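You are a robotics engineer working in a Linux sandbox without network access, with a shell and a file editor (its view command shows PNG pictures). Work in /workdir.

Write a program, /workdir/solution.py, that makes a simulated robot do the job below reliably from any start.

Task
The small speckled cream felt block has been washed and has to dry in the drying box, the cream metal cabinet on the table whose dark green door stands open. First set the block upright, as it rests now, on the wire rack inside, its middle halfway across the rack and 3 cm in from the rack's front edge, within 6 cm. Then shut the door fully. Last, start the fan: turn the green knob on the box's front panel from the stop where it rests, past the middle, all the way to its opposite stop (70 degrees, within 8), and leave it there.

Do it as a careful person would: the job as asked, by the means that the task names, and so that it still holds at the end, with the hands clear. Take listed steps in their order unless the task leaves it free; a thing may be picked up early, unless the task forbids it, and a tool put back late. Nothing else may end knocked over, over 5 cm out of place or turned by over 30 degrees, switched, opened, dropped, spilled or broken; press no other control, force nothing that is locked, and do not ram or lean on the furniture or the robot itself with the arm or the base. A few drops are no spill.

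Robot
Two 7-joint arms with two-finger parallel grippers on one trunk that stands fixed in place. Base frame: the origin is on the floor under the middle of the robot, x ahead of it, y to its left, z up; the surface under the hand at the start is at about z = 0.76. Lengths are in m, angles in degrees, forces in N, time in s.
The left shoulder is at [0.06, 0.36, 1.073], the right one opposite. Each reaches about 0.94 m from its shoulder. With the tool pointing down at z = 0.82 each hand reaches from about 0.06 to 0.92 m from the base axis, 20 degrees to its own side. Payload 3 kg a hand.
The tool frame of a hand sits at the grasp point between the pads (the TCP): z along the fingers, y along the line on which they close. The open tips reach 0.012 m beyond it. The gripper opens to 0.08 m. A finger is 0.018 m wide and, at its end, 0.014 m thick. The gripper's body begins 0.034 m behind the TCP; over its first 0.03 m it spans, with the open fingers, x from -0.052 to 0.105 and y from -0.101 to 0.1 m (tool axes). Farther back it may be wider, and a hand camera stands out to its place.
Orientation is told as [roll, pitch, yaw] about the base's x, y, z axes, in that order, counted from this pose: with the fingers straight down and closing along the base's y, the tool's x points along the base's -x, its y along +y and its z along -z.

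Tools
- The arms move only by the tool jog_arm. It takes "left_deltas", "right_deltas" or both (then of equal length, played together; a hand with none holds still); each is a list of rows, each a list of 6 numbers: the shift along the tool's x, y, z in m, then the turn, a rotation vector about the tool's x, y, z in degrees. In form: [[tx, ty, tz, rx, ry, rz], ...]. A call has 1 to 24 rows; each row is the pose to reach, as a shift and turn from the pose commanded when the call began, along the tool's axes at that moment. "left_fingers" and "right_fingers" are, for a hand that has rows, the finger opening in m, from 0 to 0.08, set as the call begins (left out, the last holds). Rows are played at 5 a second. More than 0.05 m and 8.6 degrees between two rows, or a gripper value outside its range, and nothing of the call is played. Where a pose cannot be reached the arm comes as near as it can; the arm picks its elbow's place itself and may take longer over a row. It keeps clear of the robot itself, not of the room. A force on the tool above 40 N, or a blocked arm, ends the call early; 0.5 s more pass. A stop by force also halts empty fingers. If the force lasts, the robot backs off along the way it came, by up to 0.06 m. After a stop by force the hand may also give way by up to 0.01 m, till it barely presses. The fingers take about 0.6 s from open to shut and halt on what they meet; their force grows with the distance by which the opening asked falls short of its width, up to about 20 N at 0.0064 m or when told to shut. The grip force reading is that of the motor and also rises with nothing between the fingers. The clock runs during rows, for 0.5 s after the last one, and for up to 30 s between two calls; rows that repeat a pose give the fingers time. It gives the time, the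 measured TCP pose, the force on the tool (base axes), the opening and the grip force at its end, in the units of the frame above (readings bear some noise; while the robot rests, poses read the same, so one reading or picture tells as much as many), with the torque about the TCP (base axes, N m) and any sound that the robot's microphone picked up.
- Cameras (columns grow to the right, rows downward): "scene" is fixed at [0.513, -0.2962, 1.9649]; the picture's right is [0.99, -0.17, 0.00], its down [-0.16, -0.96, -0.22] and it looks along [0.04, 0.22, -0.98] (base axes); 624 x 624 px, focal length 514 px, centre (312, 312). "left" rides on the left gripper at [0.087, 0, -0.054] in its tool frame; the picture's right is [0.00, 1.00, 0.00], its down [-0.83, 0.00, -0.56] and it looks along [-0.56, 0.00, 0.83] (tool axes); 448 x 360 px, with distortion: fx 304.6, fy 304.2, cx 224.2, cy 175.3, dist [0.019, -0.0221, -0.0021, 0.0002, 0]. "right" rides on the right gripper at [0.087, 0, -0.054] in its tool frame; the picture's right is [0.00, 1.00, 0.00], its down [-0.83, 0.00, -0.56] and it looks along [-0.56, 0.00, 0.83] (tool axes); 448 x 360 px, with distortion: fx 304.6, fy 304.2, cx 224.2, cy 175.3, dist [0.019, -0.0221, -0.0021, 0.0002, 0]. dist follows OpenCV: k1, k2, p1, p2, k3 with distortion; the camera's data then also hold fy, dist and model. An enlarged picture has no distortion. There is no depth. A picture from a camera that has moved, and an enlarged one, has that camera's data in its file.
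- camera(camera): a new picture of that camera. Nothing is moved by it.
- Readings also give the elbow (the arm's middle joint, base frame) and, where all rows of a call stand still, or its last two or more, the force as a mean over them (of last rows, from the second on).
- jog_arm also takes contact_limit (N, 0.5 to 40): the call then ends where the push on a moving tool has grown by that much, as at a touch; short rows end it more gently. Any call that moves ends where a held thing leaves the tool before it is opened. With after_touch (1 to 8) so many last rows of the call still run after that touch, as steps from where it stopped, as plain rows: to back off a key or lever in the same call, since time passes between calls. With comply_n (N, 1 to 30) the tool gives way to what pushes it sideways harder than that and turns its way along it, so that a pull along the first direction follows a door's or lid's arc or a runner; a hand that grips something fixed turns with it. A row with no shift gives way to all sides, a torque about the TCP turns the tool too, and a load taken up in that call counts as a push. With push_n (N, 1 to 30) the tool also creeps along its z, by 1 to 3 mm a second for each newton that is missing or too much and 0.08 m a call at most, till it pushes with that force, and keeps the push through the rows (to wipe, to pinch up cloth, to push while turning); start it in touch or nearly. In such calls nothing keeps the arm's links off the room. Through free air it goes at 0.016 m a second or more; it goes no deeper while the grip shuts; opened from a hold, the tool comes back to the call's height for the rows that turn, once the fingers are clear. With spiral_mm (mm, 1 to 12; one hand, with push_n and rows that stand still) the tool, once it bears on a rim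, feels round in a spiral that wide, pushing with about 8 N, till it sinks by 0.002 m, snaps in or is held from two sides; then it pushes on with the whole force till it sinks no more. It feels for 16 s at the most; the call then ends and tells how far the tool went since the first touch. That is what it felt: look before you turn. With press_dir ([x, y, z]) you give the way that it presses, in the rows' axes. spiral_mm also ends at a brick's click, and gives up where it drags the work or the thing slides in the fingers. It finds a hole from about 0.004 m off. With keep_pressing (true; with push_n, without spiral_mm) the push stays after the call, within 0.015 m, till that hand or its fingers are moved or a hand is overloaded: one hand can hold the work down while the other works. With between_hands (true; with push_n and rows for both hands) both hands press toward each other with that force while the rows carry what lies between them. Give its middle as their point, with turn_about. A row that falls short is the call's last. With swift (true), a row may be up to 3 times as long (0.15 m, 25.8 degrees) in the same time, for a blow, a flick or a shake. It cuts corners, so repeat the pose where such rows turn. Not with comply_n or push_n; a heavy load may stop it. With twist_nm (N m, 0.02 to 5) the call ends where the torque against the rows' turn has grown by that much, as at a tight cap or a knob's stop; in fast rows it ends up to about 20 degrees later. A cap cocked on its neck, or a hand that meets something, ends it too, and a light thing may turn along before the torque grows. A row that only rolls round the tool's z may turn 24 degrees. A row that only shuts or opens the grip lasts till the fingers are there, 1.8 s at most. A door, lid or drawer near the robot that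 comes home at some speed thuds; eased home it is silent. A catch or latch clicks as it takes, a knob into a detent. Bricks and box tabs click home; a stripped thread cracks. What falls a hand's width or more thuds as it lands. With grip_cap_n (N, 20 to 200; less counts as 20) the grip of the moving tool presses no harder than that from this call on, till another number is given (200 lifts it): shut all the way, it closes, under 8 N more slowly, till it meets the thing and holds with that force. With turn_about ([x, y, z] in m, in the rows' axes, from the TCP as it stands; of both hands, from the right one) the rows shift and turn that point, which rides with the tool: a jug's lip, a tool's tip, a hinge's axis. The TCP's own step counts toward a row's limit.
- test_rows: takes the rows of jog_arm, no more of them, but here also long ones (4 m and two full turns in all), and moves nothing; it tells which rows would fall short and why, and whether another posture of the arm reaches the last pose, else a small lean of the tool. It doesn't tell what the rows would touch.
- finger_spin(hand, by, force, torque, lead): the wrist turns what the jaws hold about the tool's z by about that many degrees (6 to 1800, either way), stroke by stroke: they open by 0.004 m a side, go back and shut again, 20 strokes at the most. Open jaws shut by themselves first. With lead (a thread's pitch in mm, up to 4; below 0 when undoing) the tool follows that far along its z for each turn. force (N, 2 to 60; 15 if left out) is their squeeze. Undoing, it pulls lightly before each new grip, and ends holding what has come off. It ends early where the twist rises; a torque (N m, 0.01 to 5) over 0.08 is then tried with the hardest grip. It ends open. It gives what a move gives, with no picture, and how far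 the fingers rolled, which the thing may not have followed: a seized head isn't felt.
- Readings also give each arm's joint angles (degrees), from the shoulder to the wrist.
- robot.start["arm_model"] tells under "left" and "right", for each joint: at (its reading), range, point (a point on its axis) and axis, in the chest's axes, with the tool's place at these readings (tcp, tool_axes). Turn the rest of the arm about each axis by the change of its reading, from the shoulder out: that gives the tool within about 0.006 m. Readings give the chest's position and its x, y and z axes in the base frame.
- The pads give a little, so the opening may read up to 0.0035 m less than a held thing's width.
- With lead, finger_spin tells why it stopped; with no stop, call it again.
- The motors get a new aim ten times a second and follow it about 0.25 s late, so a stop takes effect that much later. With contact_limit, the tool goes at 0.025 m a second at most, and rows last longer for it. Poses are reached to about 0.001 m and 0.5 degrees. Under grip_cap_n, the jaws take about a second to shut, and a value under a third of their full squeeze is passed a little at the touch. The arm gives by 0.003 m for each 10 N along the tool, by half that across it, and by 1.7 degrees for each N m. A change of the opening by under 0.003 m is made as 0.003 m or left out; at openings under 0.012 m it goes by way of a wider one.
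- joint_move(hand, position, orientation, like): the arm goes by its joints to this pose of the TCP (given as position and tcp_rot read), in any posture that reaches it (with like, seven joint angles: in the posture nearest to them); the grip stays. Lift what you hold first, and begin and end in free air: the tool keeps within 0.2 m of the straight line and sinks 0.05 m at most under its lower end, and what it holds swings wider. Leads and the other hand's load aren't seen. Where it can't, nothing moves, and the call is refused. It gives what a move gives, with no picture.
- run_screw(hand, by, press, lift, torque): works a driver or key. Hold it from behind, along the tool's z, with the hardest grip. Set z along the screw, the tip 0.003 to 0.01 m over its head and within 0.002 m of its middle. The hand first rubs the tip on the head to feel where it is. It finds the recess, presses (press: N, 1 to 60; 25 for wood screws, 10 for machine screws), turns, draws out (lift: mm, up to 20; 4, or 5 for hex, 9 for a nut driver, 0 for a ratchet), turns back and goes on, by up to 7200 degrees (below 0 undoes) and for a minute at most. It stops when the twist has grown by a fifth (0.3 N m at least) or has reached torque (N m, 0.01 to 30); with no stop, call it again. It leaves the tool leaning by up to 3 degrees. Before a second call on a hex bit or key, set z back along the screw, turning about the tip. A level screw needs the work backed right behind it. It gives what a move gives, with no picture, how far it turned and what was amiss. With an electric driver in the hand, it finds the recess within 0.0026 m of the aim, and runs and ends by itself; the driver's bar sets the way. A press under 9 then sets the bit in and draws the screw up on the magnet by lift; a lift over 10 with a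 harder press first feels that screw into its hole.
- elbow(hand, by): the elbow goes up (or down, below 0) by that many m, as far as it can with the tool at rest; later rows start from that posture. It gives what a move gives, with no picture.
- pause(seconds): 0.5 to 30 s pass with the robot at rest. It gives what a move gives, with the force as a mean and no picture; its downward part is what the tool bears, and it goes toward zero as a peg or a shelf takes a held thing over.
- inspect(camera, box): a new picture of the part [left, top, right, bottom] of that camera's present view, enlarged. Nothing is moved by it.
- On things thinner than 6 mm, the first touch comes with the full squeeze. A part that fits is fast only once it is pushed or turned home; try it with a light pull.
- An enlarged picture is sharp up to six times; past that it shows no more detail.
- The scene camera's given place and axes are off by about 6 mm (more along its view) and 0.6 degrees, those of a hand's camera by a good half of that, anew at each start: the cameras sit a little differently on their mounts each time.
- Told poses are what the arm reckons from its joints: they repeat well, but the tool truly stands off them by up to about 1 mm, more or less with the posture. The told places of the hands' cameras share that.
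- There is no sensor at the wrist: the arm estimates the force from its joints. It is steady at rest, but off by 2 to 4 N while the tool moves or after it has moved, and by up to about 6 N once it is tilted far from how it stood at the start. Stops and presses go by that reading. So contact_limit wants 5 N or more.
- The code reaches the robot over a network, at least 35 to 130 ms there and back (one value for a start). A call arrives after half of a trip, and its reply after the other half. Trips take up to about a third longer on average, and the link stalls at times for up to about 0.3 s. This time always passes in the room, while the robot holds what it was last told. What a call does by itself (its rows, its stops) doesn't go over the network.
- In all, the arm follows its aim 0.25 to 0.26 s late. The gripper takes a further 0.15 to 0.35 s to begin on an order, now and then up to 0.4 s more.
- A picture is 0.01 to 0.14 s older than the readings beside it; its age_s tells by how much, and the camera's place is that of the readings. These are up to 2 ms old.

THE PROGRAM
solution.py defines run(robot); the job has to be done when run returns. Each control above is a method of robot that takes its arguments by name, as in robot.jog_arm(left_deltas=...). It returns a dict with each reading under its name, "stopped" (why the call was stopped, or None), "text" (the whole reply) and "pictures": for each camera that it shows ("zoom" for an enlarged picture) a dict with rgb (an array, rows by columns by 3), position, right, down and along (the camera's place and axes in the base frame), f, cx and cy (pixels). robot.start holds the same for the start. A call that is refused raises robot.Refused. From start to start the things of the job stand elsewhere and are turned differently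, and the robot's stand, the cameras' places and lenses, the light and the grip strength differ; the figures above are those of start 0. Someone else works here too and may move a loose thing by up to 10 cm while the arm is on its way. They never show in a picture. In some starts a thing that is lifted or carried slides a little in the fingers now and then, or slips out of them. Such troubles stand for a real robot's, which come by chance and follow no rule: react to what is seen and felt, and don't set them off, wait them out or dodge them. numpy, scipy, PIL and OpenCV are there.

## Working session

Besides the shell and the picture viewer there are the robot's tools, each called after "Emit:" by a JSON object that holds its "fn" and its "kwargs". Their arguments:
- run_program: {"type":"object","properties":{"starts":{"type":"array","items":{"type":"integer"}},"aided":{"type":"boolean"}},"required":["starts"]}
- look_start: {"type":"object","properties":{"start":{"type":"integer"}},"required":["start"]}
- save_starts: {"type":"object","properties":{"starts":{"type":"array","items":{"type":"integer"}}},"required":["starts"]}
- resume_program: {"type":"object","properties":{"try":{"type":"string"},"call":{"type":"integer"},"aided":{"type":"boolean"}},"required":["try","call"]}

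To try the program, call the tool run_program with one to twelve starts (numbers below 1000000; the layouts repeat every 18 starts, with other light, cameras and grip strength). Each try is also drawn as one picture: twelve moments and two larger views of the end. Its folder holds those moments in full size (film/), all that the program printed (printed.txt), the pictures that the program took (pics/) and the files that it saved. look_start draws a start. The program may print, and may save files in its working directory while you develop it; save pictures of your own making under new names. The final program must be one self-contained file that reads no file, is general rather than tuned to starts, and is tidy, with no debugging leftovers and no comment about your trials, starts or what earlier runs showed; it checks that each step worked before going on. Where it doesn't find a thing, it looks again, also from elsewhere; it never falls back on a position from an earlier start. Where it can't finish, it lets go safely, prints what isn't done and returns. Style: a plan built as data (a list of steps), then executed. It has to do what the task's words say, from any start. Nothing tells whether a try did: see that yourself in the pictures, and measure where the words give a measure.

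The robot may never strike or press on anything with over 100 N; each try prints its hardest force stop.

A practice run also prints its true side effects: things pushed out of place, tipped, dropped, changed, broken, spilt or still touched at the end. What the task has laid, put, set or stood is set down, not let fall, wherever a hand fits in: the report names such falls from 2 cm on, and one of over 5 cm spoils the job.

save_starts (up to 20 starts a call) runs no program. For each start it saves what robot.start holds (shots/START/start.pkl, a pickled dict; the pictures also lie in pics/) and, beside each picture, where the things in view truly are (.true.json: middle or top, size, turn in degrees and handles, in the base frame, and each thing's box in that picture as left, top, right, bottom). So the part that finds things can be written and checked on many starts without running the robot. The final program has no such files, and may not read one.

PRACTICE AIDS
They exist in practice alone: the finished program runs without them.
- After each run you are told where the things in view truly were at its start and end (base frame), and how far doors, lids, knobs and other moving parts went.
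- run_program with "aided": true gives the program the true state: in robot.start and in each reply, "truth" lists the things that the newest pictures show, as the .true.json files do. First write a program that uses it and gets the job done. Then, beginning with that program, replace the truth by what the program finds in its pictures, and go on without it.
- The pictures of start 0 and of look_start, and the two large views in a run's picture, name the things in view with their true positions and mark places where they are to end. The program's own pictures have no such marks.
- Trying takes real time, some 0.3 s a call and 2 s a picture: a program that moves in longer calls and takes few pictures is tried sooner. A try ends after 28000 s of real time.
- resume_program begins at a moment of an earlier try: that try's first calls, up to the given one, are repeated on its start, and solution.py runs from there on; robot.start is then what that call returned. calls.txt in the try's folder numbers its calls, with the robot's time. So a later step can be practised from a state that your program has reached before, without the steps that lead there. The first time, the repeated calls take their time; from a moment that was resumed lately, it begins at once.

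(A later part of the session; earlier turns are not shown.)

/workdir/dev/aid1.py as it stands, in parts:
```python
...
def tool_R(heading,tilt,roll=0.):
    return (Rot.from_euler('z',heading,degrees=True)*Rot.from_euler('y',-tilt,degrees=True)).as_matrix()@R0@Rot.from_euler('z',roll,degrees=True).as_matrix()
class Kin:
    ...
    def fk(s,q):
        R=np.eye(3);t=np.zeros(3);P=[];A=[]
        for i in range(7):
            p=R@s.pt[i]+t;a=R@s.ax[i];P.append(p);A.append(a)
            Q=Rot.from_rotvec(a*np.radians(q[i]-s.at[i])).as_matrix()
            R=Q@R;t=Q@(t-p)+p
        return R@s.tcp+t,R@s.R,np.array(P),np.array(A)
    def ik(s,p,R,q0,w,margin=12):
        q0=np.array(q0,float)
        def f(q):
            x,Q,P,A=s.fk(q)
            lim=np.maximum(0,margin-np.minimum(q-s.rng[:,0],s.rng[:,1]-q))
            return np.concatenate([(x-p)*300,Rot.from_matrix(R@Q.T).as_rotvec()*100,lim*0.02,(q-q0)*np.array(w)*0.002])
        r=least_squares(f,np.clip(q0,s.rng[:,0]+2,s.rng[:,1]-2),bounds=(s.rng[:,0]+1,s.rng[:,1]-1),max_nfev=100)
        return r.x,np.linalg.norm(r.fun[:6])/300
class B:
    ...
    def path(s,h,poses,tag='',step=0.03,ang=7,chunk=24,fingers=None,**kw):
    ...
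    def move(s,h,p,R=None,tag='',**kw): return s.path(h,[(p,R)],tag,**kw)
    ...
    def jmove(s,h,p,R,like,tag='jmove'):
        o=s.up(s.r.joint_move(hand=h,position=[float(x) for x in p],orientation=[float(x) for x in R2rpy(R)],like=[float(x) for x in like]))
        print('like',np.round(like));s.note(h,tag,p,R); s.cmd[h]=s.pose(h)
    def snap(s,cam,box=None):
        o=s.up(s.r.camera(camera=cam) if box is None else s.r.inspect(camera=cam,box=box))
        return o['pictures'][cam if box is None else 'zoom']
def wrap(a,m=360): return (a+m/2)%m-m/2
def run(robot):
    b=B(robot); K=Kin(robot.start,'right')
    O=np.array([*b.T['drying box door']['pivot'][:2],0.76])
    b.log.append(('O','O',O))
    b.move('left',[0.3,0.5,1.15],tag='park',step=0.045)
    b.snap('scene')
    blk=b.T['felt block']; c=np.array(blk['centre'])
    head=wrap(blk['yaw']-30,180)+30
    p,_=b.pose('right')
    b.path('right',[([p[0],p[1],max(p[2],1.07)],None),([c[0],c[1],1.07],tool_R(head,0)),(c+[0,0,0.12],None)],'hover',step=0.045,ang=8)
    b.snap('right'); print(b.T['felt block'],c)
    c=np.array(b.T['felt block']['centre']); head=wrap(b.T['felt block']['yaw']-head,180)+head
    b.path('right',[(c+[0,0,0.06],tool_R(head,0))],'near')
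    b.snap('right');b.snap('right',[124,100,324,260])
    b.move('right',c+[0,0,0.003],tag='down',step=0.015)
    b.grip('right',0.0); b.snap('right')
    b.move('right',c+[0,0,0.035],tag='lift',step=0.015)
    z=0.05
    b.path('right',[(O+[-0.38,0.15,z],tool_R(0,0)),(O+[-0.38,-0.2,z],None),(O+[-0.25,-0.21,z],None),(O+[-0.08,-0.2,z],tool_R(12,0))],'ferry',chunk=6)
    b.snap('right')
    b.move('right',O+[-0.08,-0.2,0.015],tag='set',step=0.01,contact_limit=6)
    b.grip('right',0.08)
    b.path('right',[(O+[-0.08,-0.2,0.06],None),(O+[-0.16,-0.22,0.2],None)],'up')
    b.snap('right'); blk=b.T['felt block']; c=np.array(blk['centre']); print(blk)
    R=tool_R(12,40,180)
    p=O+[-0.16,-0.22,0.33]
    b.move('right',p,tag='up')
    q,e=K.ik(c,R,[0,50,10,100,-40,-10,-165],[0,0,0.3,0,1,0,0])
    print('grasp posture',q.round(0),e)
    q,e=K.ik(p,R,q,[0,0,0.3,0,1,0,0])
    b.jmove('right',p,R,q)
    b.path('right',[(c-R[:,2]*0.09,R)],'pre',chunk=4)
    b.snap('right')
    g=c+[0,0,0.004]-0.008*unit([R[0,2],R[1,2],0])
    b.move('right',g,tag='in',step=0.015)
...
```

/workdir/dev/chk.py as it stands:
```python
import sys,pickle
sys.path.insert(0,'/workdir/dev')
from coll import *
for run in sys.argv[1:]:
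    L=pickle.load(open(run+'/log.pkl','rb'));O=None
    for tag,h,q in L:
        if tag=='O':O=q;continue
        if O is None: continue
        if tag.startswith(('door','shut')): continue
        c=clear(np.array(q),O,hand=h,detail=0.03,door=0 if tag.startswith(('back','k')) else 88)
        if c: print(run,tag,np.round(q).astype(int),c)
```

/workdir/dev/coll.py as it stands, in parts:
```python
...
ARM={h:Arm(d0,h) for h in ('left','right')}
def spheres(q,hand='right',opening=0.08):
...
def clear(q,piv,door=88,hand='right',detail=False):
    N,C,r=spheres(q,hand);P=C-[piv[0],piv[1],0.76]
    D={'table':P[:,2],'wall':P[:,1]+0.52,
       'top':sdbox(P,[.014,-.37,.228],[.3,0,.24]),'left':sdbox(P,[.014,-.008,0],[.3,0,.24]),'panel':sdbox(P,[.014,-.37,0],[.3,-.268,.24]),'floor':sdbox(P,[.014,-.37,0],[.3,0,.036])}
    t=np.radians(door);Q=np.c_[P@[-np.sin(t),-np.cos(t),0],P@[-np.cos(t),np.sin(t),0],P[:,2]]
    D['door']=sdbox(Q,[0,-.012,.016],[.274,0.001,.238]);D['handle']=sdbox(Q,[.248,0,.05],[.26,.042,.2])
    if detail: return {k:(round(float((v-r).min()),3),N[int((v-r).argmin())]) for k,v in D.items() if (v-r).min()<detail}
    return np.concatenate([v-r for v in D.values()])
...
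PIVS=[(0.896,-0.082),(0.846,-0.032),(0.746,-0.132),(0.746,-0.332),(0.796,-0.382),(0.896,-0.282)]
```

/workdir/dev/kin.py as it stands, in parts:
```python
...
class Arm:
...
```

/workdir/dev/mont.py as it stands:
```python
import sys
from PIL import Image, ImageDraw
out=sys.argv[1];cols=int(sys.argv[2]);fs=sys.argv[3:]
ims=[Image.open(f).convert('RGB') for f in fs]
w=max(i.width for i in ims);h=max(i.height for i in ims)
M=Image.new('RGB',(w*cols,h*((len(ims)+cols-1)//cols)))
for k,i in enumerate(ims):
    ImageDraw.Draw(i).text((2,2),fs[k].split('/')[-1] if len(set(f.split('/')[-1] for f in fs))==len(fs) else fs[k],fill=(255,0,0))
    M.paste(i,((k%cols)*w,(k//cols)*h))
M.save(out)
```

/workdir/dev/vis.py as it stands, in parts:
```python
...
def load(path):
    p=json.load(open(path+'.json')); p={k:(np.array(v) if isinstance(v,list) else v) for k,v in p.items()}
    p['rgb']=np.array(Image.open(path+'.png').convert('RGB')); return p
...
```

View /workdir/runs/004_start5/film.png

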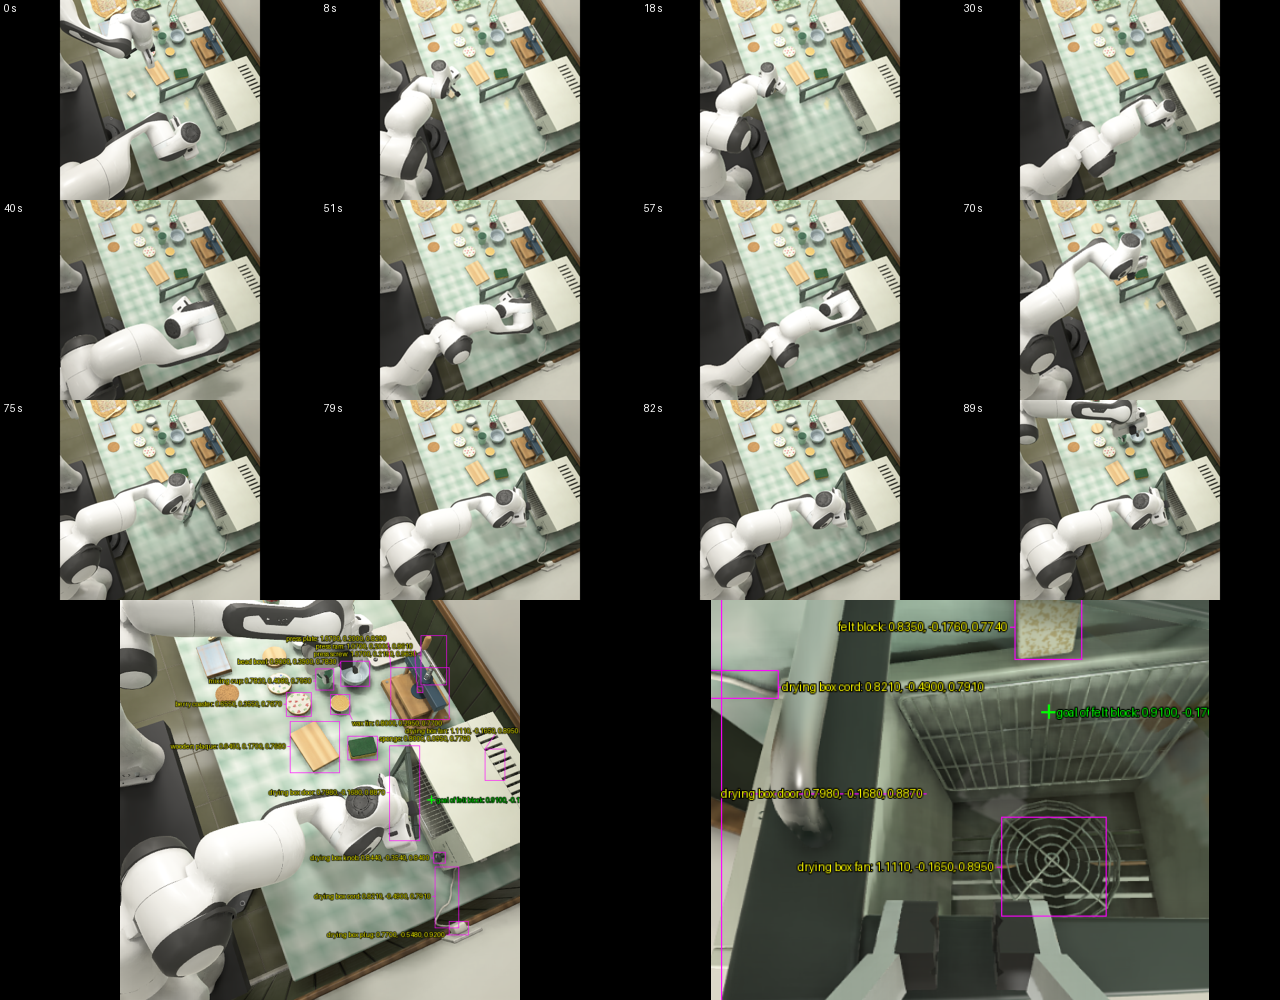

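```bash
cd /workdir/dev; cat > t3.py <<'E'
from coll import *
np.set_printoptions(precision=3,suppress=True,linewidth=190)
a=ARM['right']
def fix5(p,R,q0,q5):
    def f(v):
        q=np.insert(v,4,q5);x,Q,P,A=a.fk(q)
        return np.concatenate([(x-p)*300,Rot.from_matrix(R@Q.T).as_rotvec()*100])
    s=least_squares(f,np.delete(q0,4),max_nfev=100);return np.insert(s.x,4,q5),np.linalg.norm(s.fun)/300
def follow(q,poses):
    out=[]
    for p,R in poses:
        x0=a.fk(q)[0]
        for t in np.linspace(0,1,8)[1:]:
            q,e=a.ik(x0+(p-x0)*t,R,q)
        out.append((q,e))
    return out
import sys
tilt,head=float(sys.argv[1]),float(sys.argv[2])
for piv in PIVS:
    O=np.array([*piv,0.76]);R=tool_R(head,tilt)
    for q5 in (20,0,-20,-40,-60,-80):
        q,e=fix5(O+[0.054,-0.133,0.072],R,np.array([0,60,20,70,q5,5,-170.-q5]),q5)
        g=O+[-0.088,-0.2,0.018]
        F=follow(q,[(O+[-0.05,-0.133,0.073],R),(g+[0,0,0.055],R),(g,R),(g-R[:,2]*0.08,R)])
        def m(q):
            N,_,_=spheres(q);c=clear(q,piv).reshape(8,-1)[:,[n in('l5','l6','elbow','upper') for n in N]];return '%.3f%s'%(c.min(),'twTlpfdh'[c.min(1).argmin()])
        print(piv,q.round(0),round(e,3),m(q),'| mouth',m(F[0][0]),'| grasp',F[2][0].round(0),round(F[2][1],3),m(F[2][0]))
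E
python3 t3.py 40 12
```

```text
(0.896, -0.082) [  14.   80.  -10.   38.   20.   22. -192.] 0.0 0.007d | mouth -0.012d | grasp [  -3.   56.   13.   98.   15.  -13. -207.] 0.0 0.052d
(0.896, -0.082) [   8.   80.    3.   39.    0.   21. -185.] 0.0 0.019d | mouth 0.018d | grasp [  -2.   55.    8.   98.   -3.  -13. -188.] 0.0 0.066t
(0.896, -0.082) [   2.   81.   16.   38.  -20.   22. -177.] 0.0 0.032d | mouth 0.059d | grasp [  -1.   56.    2.   96.  -28.  -13. -163.] 0.0 0.055t
(0.896, -0.082) [  -3.   84.   30.   36.  -40.   25. -171.] 0.0 0.044d | mouth 0.103t | grasp [  -0.   57.   -2.   90.  -57.  -12. -133.] 0.0 0.048t
(0.896, -0.082) [  -7.   89.   47.   33.  -60.   30. -167.] 0.0 0.050d | mouth 0.070w | grasp [ -21.   62.   24.   84.  -98.    4. -112.] 0.0 0.043w
(0.896, -0.082) [  -9.   94.   65.   32.  -80.   34. -165.] 0.0 0.053d | mouth 0.035w | grasp [ -39.   73.   50.   87. -110.   20. -121.] 0.0 -0.009w
(0.846, -0.032) [  20.   66.   -8.   66.   20.    9. -191.] 0.0 0.009d | mouth -0.002d | grasp [   4.   51.   10.  108.   15.  -20. -201.] 0.0 0.059d
(0.846, -0.032) [  14.   65.   -1.   67.    0.    8. -178.] 0.0 0.030d | mouth 0.031d | grasp [   9.   51.    1.  109.   -4.  -19. -179.] 0.0 0.065t
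(0.846, -0.032) [   8.   66.    6.   66.  -20.    9. -165.] 0.0 0.054d | mouth 0.071d | grasp [  14.   51.   -9.  107.  -23.  -20. -157.] 0.0 0.052t
(0.846, -0.032) [   1.   67.   15.   64.  -40.   12. -153.] 0.0 0.068T | mouth 0.104t | grasp [  21.   53.  -21.  103.  -43.  -22. -131.] 0.0 0.049t
(0.846, -0.032) [  -6.   71.   28.   61.  -60.   17. -145.] 0.0 0.064T | mouth 0.086w | grasp [  -9.   53.   14.   89. -123.    1.  -74.] 0.0 0.045w
(0.846, -0.032) [ -14.   77.   45.   60.  -80.   25. -140.] 0.0 0.058w | mouth 0.021w | grasp [ -27.   59.   36.   94. -119.   14.  -94.] 0.0 -0.017w
(0.746, -0.132) [   1.   47.   11.  103.   20.  -10. -208.] 0.0 -0.011d | mouth -0.013d | grasp [ -20.   45.   22.  131.    4.  -31. -205.] 0.006 0.054d
(0.746, -0.132) [   1.   47.    7.  104.    0.  -11. -188.] 0.0 0.013d | mouth 0.011d | grasp [ -12.   43.   12.  131.   -7.  -31. -191.] 0.007 0.066t
(0.746, -0.132) [   1.   47.    4.  103.  -20.  -10. -169.] 0.0 0.047d | mouth 0.044d | grasp [  -8.   42.    7.  131.  -11.  -31. -185.] 0.009 0.065t
(0.746, -0.132) [  -0.   48.    1.  100.  -40.  -10. -150.] 0.0 0.066T | mouth 0.083d | grasp [  -8.   42.    7.  131.  -11.  -31. -185.] 0.009 0.065t
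(0.746, -0.132) [  -3.   49.    2.   96.  -60.   -8. -131.] 0.0 0.056T | mouth 0.104t | grasp [  -8.   42.    7.  131.  -11.  -31. -185.] 0.009 0.065t
(0.746, -0.132) [ -11.   50.   12.   92.  -80.   -2. -118.] 0.0 0.048T | mouth 0.098T | grasp [ -39.   47.   36.  112. -153.   10.  -61.] 0.0 0.039w
(0.746, -0.332) [ -31.   50.   28.  102.   20.   -5. -231.] 0.0 -0.024d | mouth -0.014d | grasp [ -54.   50.   30.  125.  -24.  -19. -207.] 0.0 0.052d
(0.746, -0.332) [ -33.   51.   27.  103.    0.   -5. -214.] 0.0 -0.016d | mouth -0.014d | grasp [ -54.   50.   30.  125.  -24.  -19. -207.] 0.0 0.052d
(0.746, -0.332) [ -36.   52.   27.  102.  -20.   -5. -196.] 0.0 0.002d | mouth -0.000d | grasp [ -53.   49.   28.  124.  -30.  -19. -201.] 0.0 0.059d
(0.746, -0.332) [ -39.   54.   28.   99.  -40.   -3. -179.] 0.0 0.028d | mouth 0.031d | grasp [ -47.   48.   19.  121.  -47.  -21. -180.] 0.0 0.065t
(0.746, -0.332) [ -44.   57.   33.   96.  -60.    1. -164.] 0.0 0.056d | mouth 0.075d | grasp [ -35.   47.    5.  116.  -62.  -27. -160.] 0.0 0.054t
(0.746, -0.332) [ -53.   64.   46.   93.  -80.   10. -154.] 0.0 0.068T | mouth 0.106t | grasp [ -69.   61.   42.  107. -120.    0. -124.] 0.0 0.050t
(0.796, -0.382) [ -28.   57.   22.   85.   20.    6. -232.] 0.0 -0.024d | mouth -0.014d | grasp [ -58.   57.   34.  111.  -29.   -8. -207.] 0.0 0.052d
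(0.796, -0.382) [ -33.   59.   27.   86.    0.    5. -217.] 0.0 -0.019d | mouth -0.014d | grasp [ -58.   57.   34.  111.  -29.   -8. -207.] 0.0 0.052d
(0.796, -0.382) [ -38.   61.   32.   85.  -20.    6. -203.] 0.0 -0.005d | mouth -0.008d | grasp [ -58.   57.   34.  111.  -29.   -8. -207.] 0.0 0.052d
(0.796, -0.382) [ -44.   65.   38.   83.  -40.    9. -189.] 0.0 0.013d | mouth 0.020d | grasp [ -59.   59.   33.  108.  -48.   -7. -190.] 0.0 0.066t
(0.796, -0.382) [ -50.   71.   47.   81.  -60.   14. -178.] 0.0 0.030d | mouth 0.057d | grasp [ -64.   62.   37.  103.  -70.   -3. -172.] 0.0 0.061t
(0.796, -0.382) [ -57.   81.   61.   79.  -80.   24. -172.] 0.0 0.041d | mouth 0.071d | grasp [ -76.   74.   53.  101.  -92.   12. -165.] 0.0 0.056t
(0.896, -0.282) [  -6.   75.    5.   47.   20.   21. -214.] 0.0 -0.017d | mouth -0.014d | grasp [ -35.   60.   27.   96.  -12.   -6. -207.] 0.0 0.052d
(0.896, -0.282) [ -12.   76.   16.   48.    0.   20. -205.] 0.0 -0.009d | mouth -0.014d | grasp [ -35.   60.   27.   96.  -12.   -6. -207.] 0.0 0.052d
(0.896, -0.282) [ -18.   78.   28.   47.  -20.   21. -196.] 0.0 0.002d | mouth 0.011d | grasp [ -36.   61.   26.   94.  -27.   -5. -194.] 0.0 0.067t
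(0.896, -0.282) [ -23.   83.   41.   45.  -40.   24. -189.] 0.0 0.013d | mouth 0.045d | grasp [ -40.   64.   29.   90.  -52.   -2. -173.] 0.0 0.062t
(0.896, -0.282) [ -27.   88.   56.   43.  -60.   29. -184.] 0.0 0.020d | mouth 0.070d | grasp [ -50.   71.   41.   86.  -78.    7. -159.] 0.0 0.053t
(0.896, -0.282) [ -30.   95.   73.   41.  -80.   35. -181.] 0.0 0.024d | mouth 0.074d | grasp [ -61.   85.   60.   86.  -98.   22. -157.] 0.0 0.053t
```

```bash
cd /workdir/runs/004_start5/pics; python3 /workdir/dev/mont.py /workdir/pics/m.png 4 004_right.png 007_right.png 008_zoom.png 012_right.png 023_right.png 028_right.png 036_right.png 040_right.png 043_right.png 054_right.png 062_right.png 080_zoom.png
```

```text
(no output)
```

View /workdir/pics/m.png

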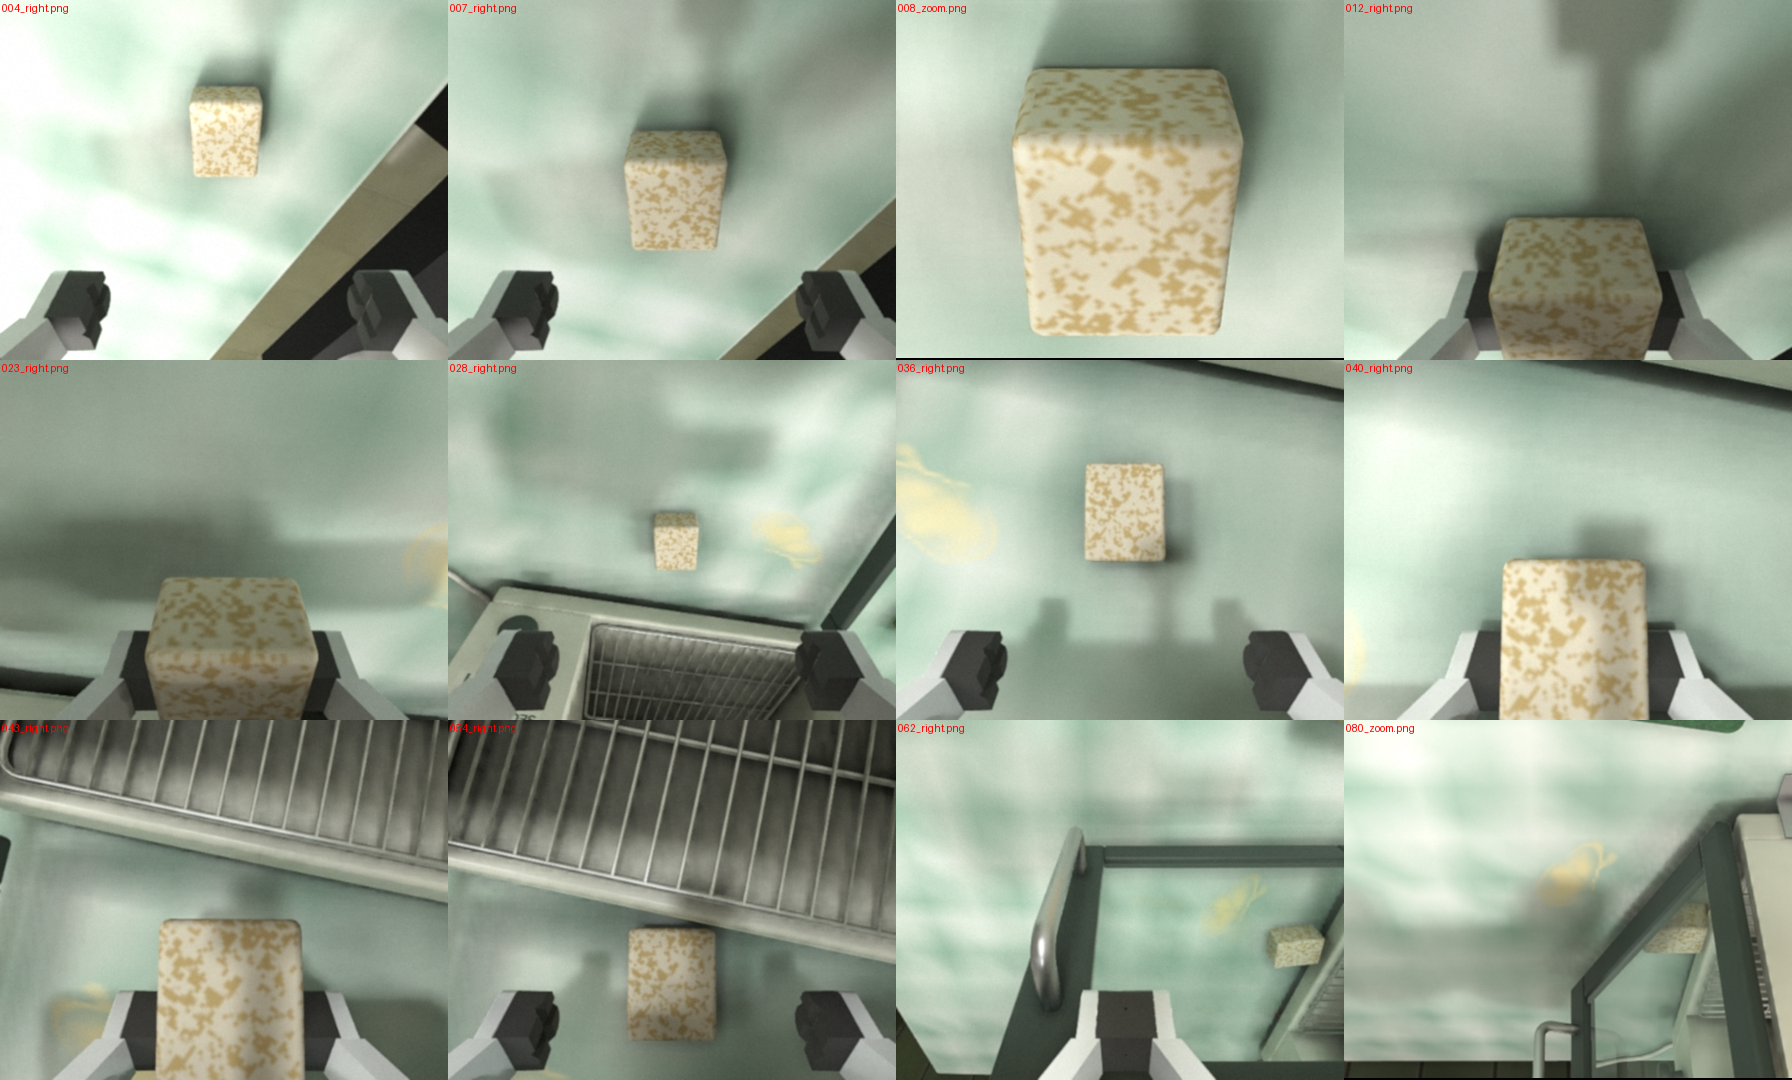

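```bash
cd /workdir; python3 - <<'E'
s=open('dev/aid1.py').read()
a=s.index("    R=tool_R(12,40,180)"); b=s.index("    b.snap('right')\n    g=c+")
s=s[:a]+'''    R=tool_R(15,39,180)
    goal=O+[0.054,-0.132,0.071]
    bearing=np.degrees(np.arctan2(goal[1]+0.36,goal[0]-0.06))
    q5=-35-0.8*(15-bearing)
    q,e=K.ik(goal,R,[0,60,20,70,q5,5,-170-q5],[0,0,0,0,10,0,0]); print('place posture',q.round(0),e)
    pre=c-R[:,2]*0.08
    way=[goal,O+[-0.05,-0.132,0.073],c+[0,0,0.055],c,pre]
    for u,v in zip(way,way[1:]):
        for t in (0.25,0.5,0.75,1): q,e=K.ik(u+(v-u)*t,R,q,[1]*7,margin=8)
        print('posture',q.round(0),e)
    hi=pre+[-0.05,-0.02,0.12]
    b.move('right',hi,tag='up')
    b.path('right',[(hi+[0,0,0.1],None),(hi+[0,0,0.1],tool_R(-70,0)),(hi+[0,0,0.1],tool_R(-150,0))],'roll',ang=8)
    b.jmove('right',pre,R,q)
'''+s[b:]
s=s.replace("tool_R(12,0)","tool_R(15,0)").replace("-0.133","-0.132").replace("O+[-0.08,-0.2,","O+[-0.075,-0.2,")
s=s.replace("""    p=O+[-0.16,-0.22,0.33]
""","")
open('dev/aid1.py','w').write(s)
E
cat > dev/t4.py <<'E'
import sys; sys.path.insert(0,'/workdir/dev')
from kin import *
import pickle
a=Arm(pickle.load(open('/workdir/shots/0/start.pkl','rb')),'right')
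for h in (0,30,-30):
    print(h,a.ik(np.array([0.6,-0.36,1.0]),tool_R(h,0,0),[0,10,0,120,0,50,0])[0].round(0))
E
python3 dev/t4.py; sed -i 's/tool_R(-70,0)/tool_R(80,0)/; s/tool_R(-150,0)/tool_R(160,0)/' dev/aid1.py; cp dev/aid1.py solution.py
```

```text
0 [  0.   3.   0. 125.  -0.  51.   0.]
30 [ -2.   3.   2. 125.  -0.  51. -30.]
-30 [  2.   3.  -2. 125.   0.  51.  30.]
```

Emit:
{"fn": "run_program", "kwargs": {"starts": [5], "aided": true}}

```text
start 5: the program ran to its end; ended at 94 s after 66 calls; force stops 0; side effects: none; picture: runs/005_start5/film.png
truly, at the start (base frame, m): felt block middle [0.417, 0.081, 0.774], turned -66.0 degrees; drying box rack top [0.97, -0.17, 0.802], turned -90.0 degrees; drying box door middle [0.702, -0.042, 0.887], turned to 88.0 degrees (shut 0.0, open 110.0); drying box knob middle [0.844, -0.354, 0.84], turned to -35.0 degrees (shut -35.0, open 35.0); drying box plug middle [0.77, -0.548, 0.92], turned 180.0 degrees; wooden plaque middle [0.645, 0.17, 0.768], turned -81.0 degrees; drying box cord middle [0.821, -0.49, 0.791]; sponge middle [0.8, 0.095, 0.776]; berry coaster middle [0.655, 0.355, 0.767], turned -10.0 degrees; wax tin middle [0.8, 0.295, 0.77], turned -90.0 degrees
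truly, at the end (base frame, m): felt block middle [0.908, -0.162, 0.816], turned -165.0 degrees; drying box rack top [0.97, -0.17, 0.802], turned -90.0 degrees; drying box door middle [0.851, -0.176, 0.887], turned to -0.0 degrees (shut 0.0, open 110.0); drying box knob middle [0.844, -0.354, 0.84], turned to -35.0 degrees (shut -35.0, open 35.0); wax tin middle [0.8, 0.295, 0.77], turned -90.0 degrees; wooden plaque middle [0.645, 0.17, 0.768], turned -81.0 degrees; sponge middle [0.8, 0.095, 0.776]; drying box plug middle [0.77, -0.548, 0.92], turned 180.0 degrees; mixing cup middle [0.782, 0.408, 0.795], turned -90.0 degrees; berry coaster middle [0.655, 0.355, 0.767], turned -10.0 degrees; press screw middle [1.07, 0.219, 0.963], turned to 0.0 degrees (shut 0.0, open 1620.0); drying box cord middle [0.821, -0.49, 0.791]; bead bowl middle [0.9, 0.39, 0.783], turned -90.0 degrees; press ram middle [1.07, 0.2, 0.861], slid to 0.0 (shut 0.0, open 0.036); press plate middle [1.07, 0.2, 0.829], slid to -0.0 (shut 0.0, open 0.014); blue flower coaster middle [0.62, 0.465, 0.767], turned -50.0 degrees
truly, parts that move: drying box door turns from 0 (shut) to 110 (open) degrees: 88 at the start, -0 to 88 on the way, -0 at the end; drying box knob turns from -35 (shut) to 35 (open) degrees: -35 at the start, -35 to -35 on the way, -35 at the end; drying box fan turns from 0 (shut) to 360 (open) degrees: 0 at the start, 0 to 0 on the way, 0 at the end; press plate slides from 0 (shut) to 14 (open) mm: -0 at the start, -0 to -0 on the way, -0 at the end; press ram slides from 0 (shut) to 36 (open) mm: 0 at the start, 0 to 0 on the way, 0 at the end; press screw turns from 0 (shut) to 1620 (open) degrees: 0 at the start, 0 to 0 on the way, 0 at the end
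32  1.012] err [-0.9 -0.4 -1.2] 0.1 [ -32   12   39  132  -36    0 -155] F [1.1, 0.1, -0.7] T [0.27, 0.04, -0.06] op 0.0796 0.1 
out      t=63.6 right [ 0.646 -0.232  1.09 ] err [-1.1  0.5 -0.4] 0.1 [ -52   -8   67  134   34   12 -209] F [1.0, 0.6, -0.4] T [0.29, 0.03, -0.11] op 0.0796 0.1 
like [ 68.  27. -45.  88.  20.  73. 108.]
jmove    t=72.0 right [ 0.625 -0.006  1.08 ] err [ 0.1 -0.2  0. ] 0.2 [ 66  26 -42  88  18  72 110] F [0.2, 0.7, 0.0] T [0.18, -0.02, 0.03] op 0.0796 0.1 
door0    t=74.0 right [ 0.625 -0.006  0.985] err [ 0.5  0.2 -0.2] 0.4 [ 65  31 -40  96  22  61 106] F [-1.3, 0.3, 1.3] T [0.03, -0.1, 0.08] op 0.0 26.6 
door     t=76.2 right [ 0.638 -0.104  0.985] err [ 0.8  0.  -0.3] 0.4 [ 64  26 -42 105  10  57  87] F [-0.1, 1.4, -0.7] T [-0.07, 0.11, 0.09] op 0.0 26.7 
63.9
door     t=78.3 right [ 0.679 -0.176  0.985] err [0.3 0.5 0.8] 0.3 [ 62  25 -45 110   0  44  66] F [-0.1, 1.5, -0.4] T [0.21, 0.02, -0.08] op 0.0 26.8 
42.2
door     t=80.3 right [ 0.744 -0.227  0.985] err [0.8 0.4 0.6] 0.5 [ 50  28 -40 110  -2  25  42] F [-0.8, 1.1, 0.1] T [0.13, 0.02, 0.03] op 0.0 27.3 
19.2
door     t=82.3 right [ 0.805 -0.249  0.985] err [1.4 1.  0.6] 0.4 [ 32  32 -25 104   2  12  20] F [-0.5, 0.7, 0.3] T [0.18, 0.01, -0.11] op 0.0 26.8 
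4.1
door     t=84.3 right [ 0.82  -0.251  0.985] err [0.6 0.8 0.4] 0.1 [ 26  33 -19 102   3   9  13] F [-0.3, -0.4, 0.3] T [0.4, -0.01, -0.03] op 0.0 26.5 ['heard: click']
-0.0
shut     t=86.4 right [ 0.843 -0.252  0.985] err [-11.3   1.7   1.8] 1.4 [ 23  35 -16  99   4   9  10] F [-3.4, -0.1, 1.7] T [0.34, -0.08, -0.07] op 0.0 27.3 ["stopped in row 6 (right hand): the force on the tool changed by as much as was asked; the commanded pose now lies on the row's line, as far along as the tool got"]
{'name': 'drying box door', 'centre': [0.851, -0.176, 0.887], 'handles': [[0.81, -0.286, 0.887]], 'moves': 'turns', 'axis': [0.0, 0.0, -1.0], 'pivot': [0.846, -0.032, 0.776], 'now': -0.0, 'shut_open': [0.0, 110.0]}
back     t=88.4 right [ 0.681 -0.252  1.02 ] err [ 0.4 -0.4 -3.1] 0.5 [ 52  12 -43 133  -7  -2  19] F [1.9, 0.2, 0.3] T [0.38, 0.18, -0.18] op 0.0796 0.0 
{'name': 'drying box door', 'centre': [0.851, -0.176, 0.887], 'handles': [[0.81, -0.286, 0.887]], 'moves': 'turns', 'axis': [0.0, 0.0, -1.0], 'pivot': [0.846, -0.032, 0.776], 'now': -0.0, 'shut_open': [0.0, 110.0]}
look     t=93.1 left [0.746 0.218 1.06 ] err [-0.3 -0.1  0.2] 0.4 [ 28  30 -28  83  35  72 -98] F [0.7, -0.8, 1.0] T [0.06, 0.05, 0.26] op 0.08 0.1
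```

```bash
cd /workdir; cut -c1-200 runs/005_start5/printed.txt | sed -n 18,48p; python3 dev/chk.py runs/005_start5; tail -8 runs/005_start5/calls.txt; cd runs/005_start5/pics; python3 /workdir/dev/mont.py /workdir/pics/m.png 4 $(ls *_right.png *_left.png *_zoom.png | tail -12)
```

```text
{'name': 'felt block', 'centre': [0.77, -0.231, 0.774], 'size': [0.05, 0.04, 0.028], 'yaw': -166.0, 'tilt': 0, 'foot_top_z': [0.76, 0.788]}
place posture [  -0.   68.   18.   64.  -36.   13. -161.] 8.330545986876092e-14
posture [  10.   49.   -0.   96.  -41.   -6. -143.] 3.957776684840289e-07
posture [   5.   45.   -2.  105.  -44.  -12. -145.] 3.755611875304624e-08
posture [  10.   53.   -8.  101.  -40.  -17. -145.] 7.914794662974489e-08
posture [  13.   39.  -12.  117.  -41.  -20. -144.] 7.307884196481956e-08
up       t=35.3 right [ 0.671 -0.264  0.956] err [ 0.2  0.  -0.3] 0.5 [ 16  20  -8 110   4  50  -9] F [0.4, 1.1, -0.4] T [0.15, -0.02, 0.05] op 0.0796 0.1 
roll     t=40.8 right [ 0.671 -0.264  1.056] err [ 0.3 -0.1 -0.5] 0.6 [   4   13    6  104   -2   63 -151] F [-0.4, 0.8, 0.5] T [0.11, -0.01, -0.09] op 0.0796 0.1 
like [  13.   39.  -12.  117.  -41.  -20. -144.]
jmove    t=43.5 right [ 0.721 -0.244  0.836] err [ 0.   0.6 -0.8] 0.2 [  12   39  -11  117  -40  -19 -146] F [0.2, -0.6, 0.4] T [0.26, 0.13, 0.04] op 0.0796 0.1 
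in       t=45.4 right [ 0.762 -0.233  0.778] err [-0.1 -1.2  0.8] 0.1 [  10   52   -8  104  -39  -18 -146] F [-0.9, 0.1, -0.1] T [0.22, 0.02, 0.05] op 0.0796 0.0 
grip     t=47.1 right [ 0.762 -0.233  0.778] err [-0.1 -1.1  0.8] 0.1 [  10   52   -8  104  -39  -18 -146] F [-1.3, 0.2, -0.5] T [0.24, -0.09, -0.03] op 0.0394 33.6 
mouth    t=48.7 right [ 0.771 -0.216  0.833] err [-0.5 -1.1  0.9] 0.1 [   7   45   -2  105  -43  -11 -144] F [-0.5, -0.9, 0.4] T [0.35, -0.13, -0.02] op 0.0394 33.9 
mouth    t=50.0 right [ 0.796 -0.164  0.833] err [-0.3 -0.6  1.1] 0.0 [   9   49    0   96  -42   -5 -143] F [0.5, -0.1, 0.1] T [0.34, -0.03, -0.16] op 0.0394 33.5 
insert   t=51.4 right [ 0.848 -0.164  0.832] err [-0.5 -0.9  1. ] 0.2 [   2   57   11   82  -40    3 -151] F [-0.7, 0.2, 0.2] T [0.27, -0.2, -0.13] op 0.0394 33.7 
insert   t=52.9 right [ 0.9   -0.164  0.831] err [ 0.2 -0.8  0.1] 0.1 [  -1   68   19   64  -37   13 -161] F [0.0, 0.8, 0.5] T [0.06, 0.1, -0.27] op 0.0394 33.5 
place    t=54.8 right [ 0.9   -0.164  0.815] err [ 0.4 -0.5  5.8] 0.0 [   0   70   18   62  -38   13 -161] F [0.2, -1.1, 2.6] T [0.36, 0.18, 0.11] op 0.0394 34.6 ["stopped in row 4 (right hand): the f
grip     t=56.0 right [ 0.9   -0.164  0.821] err [ 0.  -0.1 -0.1] 0.1 [   0   70   18   62  -38   13 -161] F [0.4, -1.0, 1.9] T [0.35, 0.19, 0.1] op 0.0796 0.1 
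out      t=57.6 right [ 0.84  -0.173  0.848] err [-0.3 -0.8  0.3] 0.2 [   0   54   11   86  -42    3 -149] F [1.5, 1.4, 0.5] T [0.23, 0.16, -0.09] op 0.0796 0.1 
out      t=58.9 right [ 0.786 -0.182  0.86 ] err [ 0.3 -0.9  0.4] 0.2 [   6   44    3  101  -46   -5 -141] F [1.0, 0.8, 0.4] T [0.12, -0.01, 0.01] op 0.0796 0.1 
{'name': 'felt block', 'centre': [0.908, -0.162, 0.816], 'size': [0.05, 0.04, 0.028], 'yaw': -165.0, 'tilt': 0, 'foot_top_z': [0.802, 0.83]}
out      t=60.5 right [ 0.719 -0.215  0.927] err [-0.9  1.1 -0.7] 0.1 [   2   27    3  119  -49   -7 -140] F [1.7, 0.1, 0.7] T [0.3, 0.19, -0.08] op 0.0796 0.0 
out      t=62.0 right [ 0.67  -0.232  1.012] err [-0.9 -0.4 -1.2] 0.1 [ -32   12   39  132  -36    0 -155] F [1.1, 0.1, -0.7] T [0.27, 0.04, -0.06] op 0.0796 0.1 
out      t=63.6 right [ 0.646 -0.232  1.09 ] err [-1.1  0.5 -0.4] 0.1 [ -52   -8   67  134   34   12 -209] F [1.0, 0.6, -0.4] T [0.29, 0.03, -0.11] op 0.0796 0.1 
like [ 68.  27. -45.  88.  20.  73. 108.]
jmove    t=72.0 right [ 0.625 -0.006  1.08 ] err [ 0.1 -0.2  0. ] 0.2 [ 66  26 -42  88  18  72 110] F [0.2, 0.7, 0.0] T [0.18, -0.02, 0.03] op 0.0796 0.1 
door0    t=74.0 right [ 0.625 -0.006  0.985] err [ 0.5  0.2 -0.2] 0.4 [ 65  31 -40  96  22  61 106] F [-1.3, 0.3, 1.3] T [0.03, -0.1, 0.08] op 0.0 26.6 
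door     t=76.2 right [ 0.638 -0.104  0.985] err [ 0.8  0.  -0.3] 0.4 [ 64  26 -42 105  10  57  87] F [-0.1, 1.4, -0.7] T [-0.07, 0.11, 0.09] op 0.0 26.7 
63.9
door     t=78.3 right [ 0.679 -0.176  0.985] err [0.3 0.5 0.8] 0.3 [ 62  25 -45 110   0  44  66] F [-0.1, 1.5, -0.4] T [0.21, 0.02, -0.08] op 0.0 26.8 
42.2
runs/005_start5 in [  10   52   -8  104  -39  -18 -146] {'table': (0.02, 'black')}
runs/005_start5 grip [  10   52   -8  104  -39  -18 -146] {'table': (0.02, 'black')}
runs/005_start5 mouth [   9   49    0   96  -42   -5 -143] {'door': (0.027, 'hand')}
runs/005_start5 insert [   2   57   11   82  -40    3 -151] {'top': (0.024, 'cam'), 'door': (0.029, 'hand')}
runs/005_start5 insert [  -1   68   19   64  -37   13 -161] {'top': (0.018, 'l7'), 'panel': (0.02, 'hand'), 'door': (0.03, 'hand')}
runs/005_start5 place [   0   70   18   62  -38   13 -161] {'top': (0.025, 'l7'), 'panel': (0.019, 'hand')}
runs/005_start5 grip [   0   70   18   62  -38   13 -161] {'top': (0.025, 'l7'), 'panel': (0.019, 'hand')}
runs/005_start5 out [   0   54   11   86  -42    3 -149] {'top': (0.008, 'cam'), 'panel': (0.029, 'hand')}
runs/005_start5 out [   6   44    3  101  -46   -5 -141] {'top': (0.026, 'cam')}
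59 86.4 s jog_arm
60 86.6 s camera
61 88.4 s jog_arm
62 88.7 s camera
63 88.8 s camera
64 93.1 s jog_arm
65 93.2 s camera
66 93.5 s inspect
```

View /workdir/pics/m.png

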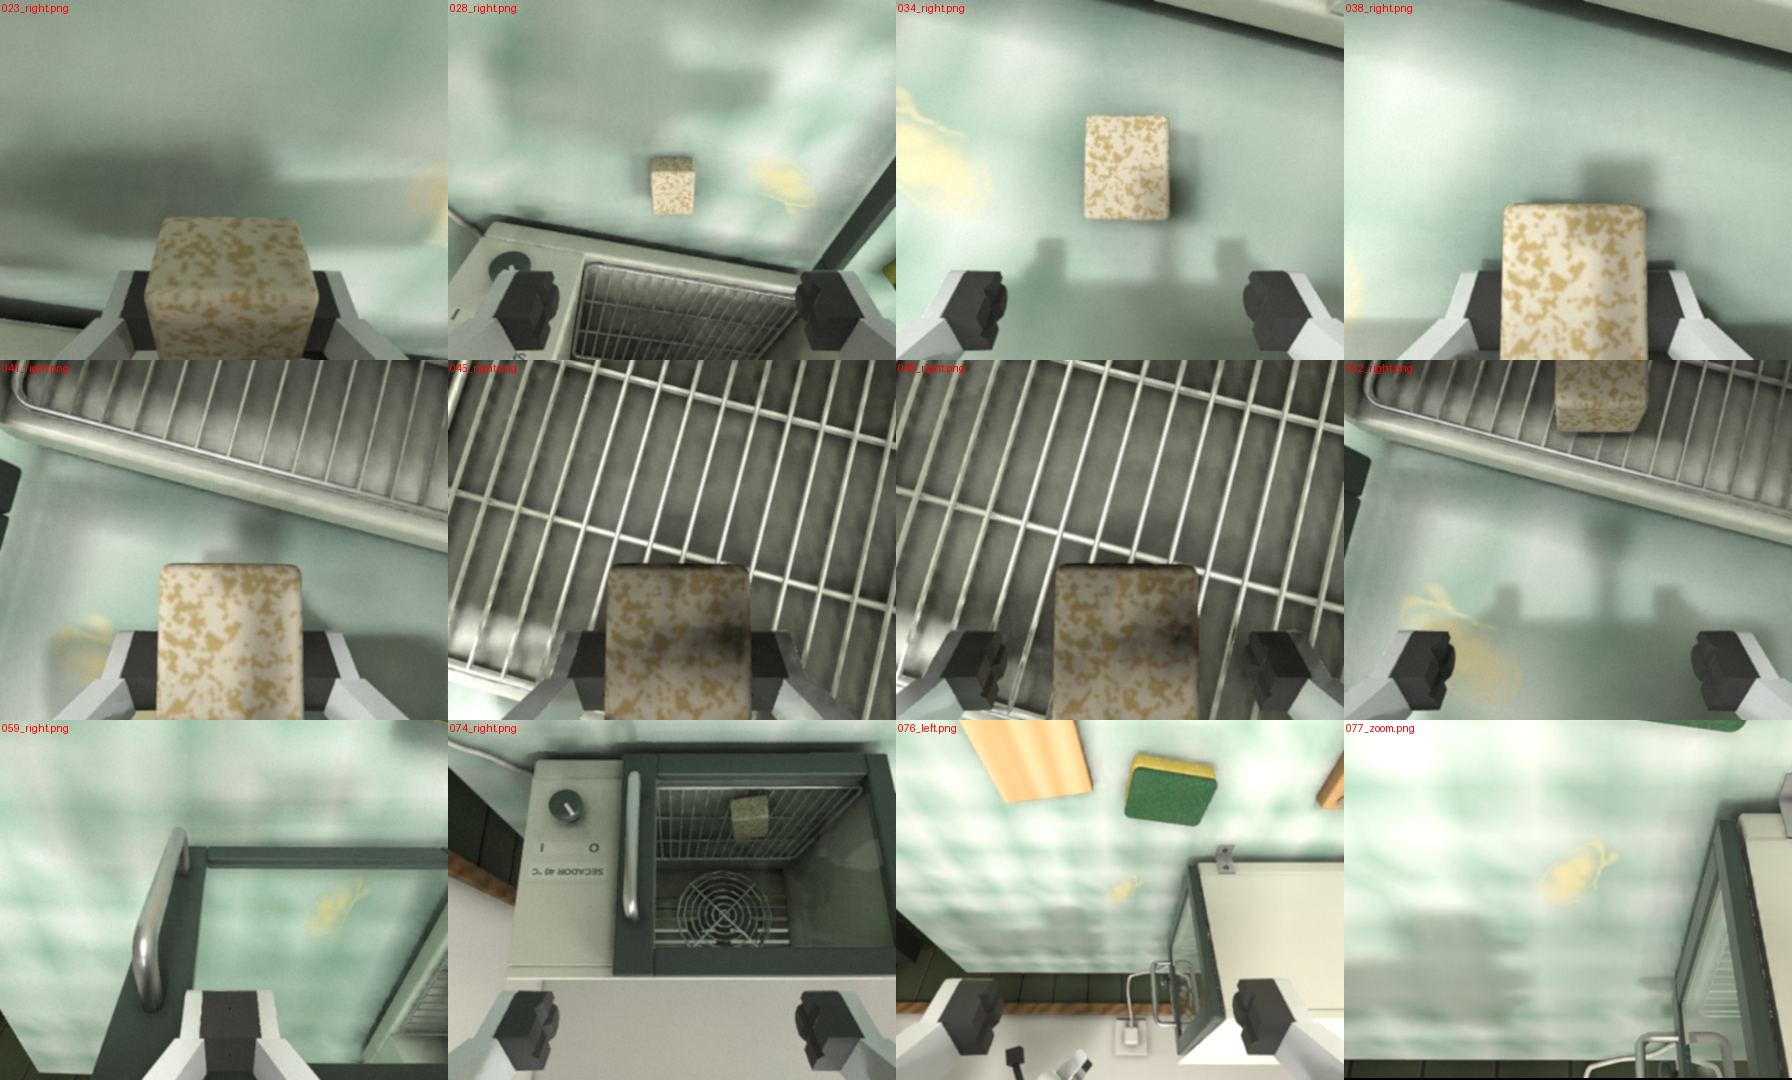

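```bash
cd /workdir; python3 - <<'E'
s=open('dev/aid1.py').read()
open('dev/lib1.py','w').write(s[:s.index("def run(robot)")])
E
cat dev/lib1.py > solution.py; cat >> solution.py <<'E'
def run(robot):
    b=B(robot); K=Kin(robot.start,'right')
    O=np.array([0.846,-0.032,0.76])
    b.log.append(('O','O',O))
    b.path('right',[(O+[-0.17,-0.27,0.32],tool_R(0,20)),(O+[-0.17,-0.27,0.32],tool_R(80,20,0)),(O+[-0.15,-0.27,0.32],tool_R(0,34,-179)),(O+[-0.09,-0.29,0.29],tool_R(0,34,-179))],'ktop')
    b.snap('right');b.snap('right',[124,100,324,260])
    b.path('right',[(O+[-0.17,-0.27,0.3],None)],'ktop')
    R=tool_R(0,85,180)
    p=O+[-0.13,-0.322,0.09]
    q,e=K.ik(p,R,[50,60,-50,110,-155,55,40],[0,0,1,0,0,0,0],margin=8);print(q,e)
    print(robot.test_rows(right_deltas=[[0,0,0.01,0,0,0]])['text'])
    b.jmove('right',p,R,q,'kpre')
    b.snap('right');b.snap('scene')
    b.move('right',O+[-0.07,-0.322,0.085],tag='knear')
    b.snap('right');b.snap('scene')
E
```

```text
(no output)
```

Emit:
{"fn": "resume_program", "kwargs": {"try": "runs/005_start5", "call": 61, "aided": true}}

```text
start 5: the program ran to its end; ended at 107 s after 12 calls; force stops 0; side effects: none; picture: runs/006_start5/film.png
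truly, at the start (base frame, m): felt block middle [0.417, 0.081, 0.774], turned -66.0 degrees; drying box rack top [0.97, -0.17, 0.802], turned -90.0 degrees; drying box door middle [0.702, -0.042, 0.887], turned to 88.0 degrees (shut 0.0, open 110.0); drying box knob middle [0.844, -0.354, 0.84], turned to -35.0 degrees (shut -35.0, open 35.0); drying box plug middle [0.77, -0.548, 0.92], turned 180.0 degrees; wooden plaque middle [0.645, 0.17, 0.768], turned -81.0 degrees; drying box cord middle [0.821, -0.49, 0.791]; sponge middle [0.8, 0.095, 0.776]; berry coaster middle [0.655, 0.355, 0.767], turned -10.0 degrees; wax tin middle [0.8, 0.295, 0.77], turned -90.0 degrees
truly, at the end (base frame, m): felt block middle [0.908, -0.162, 0.816], turned -165.0 degrees; drying box rack top [0.97, -0.17, 0.802], turned -90.0 degrees; drying box door middle [0.851, -0.176, 0.887], turned to -0.0 degrees (shut 0.0, open 110.0); drying box knob middle [0.844, -0.354, 0.84], turned to -35.0 degrees (shut -35.0, open 35.0); drying box cord middle [0.821, -0.49, 0.791]; drying box plug middle [0.77, -0.548, 0.92], turned 180.0 degrees; drying box fan middle [1.111, -0.165, 0.895], turned to 0.0 degrees (shut 0.0, open 360.0); cork facing middle [0.42, 0.5, 0.761], turned -90.0 degrees; old plaque middle [0.42, 0.665, 0.769], turned -90.0 degrees
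truly, parts that move: drying box door turns from 0 (shut) to 110 (open) degrees: 88 at the start, -0 to 88 on the way, -0 at the end; drying box knob turns from -35 (shut) to 35 (open) degrees: -35 at the start, -35 to -35 on the way, -35 at the end; drying box fan turns from 0 (shut) to 360 (open) degrees: 0 at the start, 0 to 0 on the way, 0 at the end; press plate slides from 0 (shut) to 14 (open) mm: -0 at the start, -0 to -0 on the way, -0 at the end; press ram slides from 0 (shut) to 36 (open) mm: 0 at the start, 0 to 0 on the way, 0 at the end; press screw turns from 0 (shut) to 1620 (open) degrees: 0 at the start, 0 to 0 on the way, 0 at the end
ktop     t=94.0 right [ 0.687 -0.302  1.08 ] err [-0.  -0.3  0.4] 0.3 [  31    6  -27  115    4   42 -132] F [-1.5, 1.0, 0.1] T [0.24, 0.0, -0.05] op 0.0796 0.0 
ktop     t=96.6 right [ 0.756 -0.322  1.05 ] err [-0.3  0.4  0. ] 0.1 [  27   16  -24  115   12   16 -184] F [0.1, 1.1, 0.5] T [0.13, 0.08, -0.06] op 0.0796 0.1 
ktop     t=98.3 right [ 0.676 -0.302  1.06 ] err [-0.1  0.1 -0.4] 0.3 [  36    2  -31  131   -8   13 -166] F [1.1, -0.1, 0.5] T [0.12, 0.18, -0.01] op 0.0796 0.0 
[  77.1149091    91.04113334  -67.9214996   120.83615337 -156.71297939
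   46.78486489   69.53952853] 1.0645634618617873e-06
every row is in reach
like [  77.   91.  -68.  121. -157.   47.   70.]
kpre     t=104.8 right [ 0.716 -0.354  0.85 ] err [-0.1 -0.2  0.1] 0.2 [  75   87  -67  121 -157   48   65] F [0.9, -1.2, 1.0] T [0.26, 0.08, 0.08] op 0.0796 0.0 
knear    t=106.4 right [ 0.776 -0.354  0.845] err [ 0.4 -0.3 -0.2] 0.1 [  65   85  -66  108 -159   45   60] F [0.7, -1.0, 0.9] T [0.2, 0.09, 0.02] op 0.0796 0.0
```

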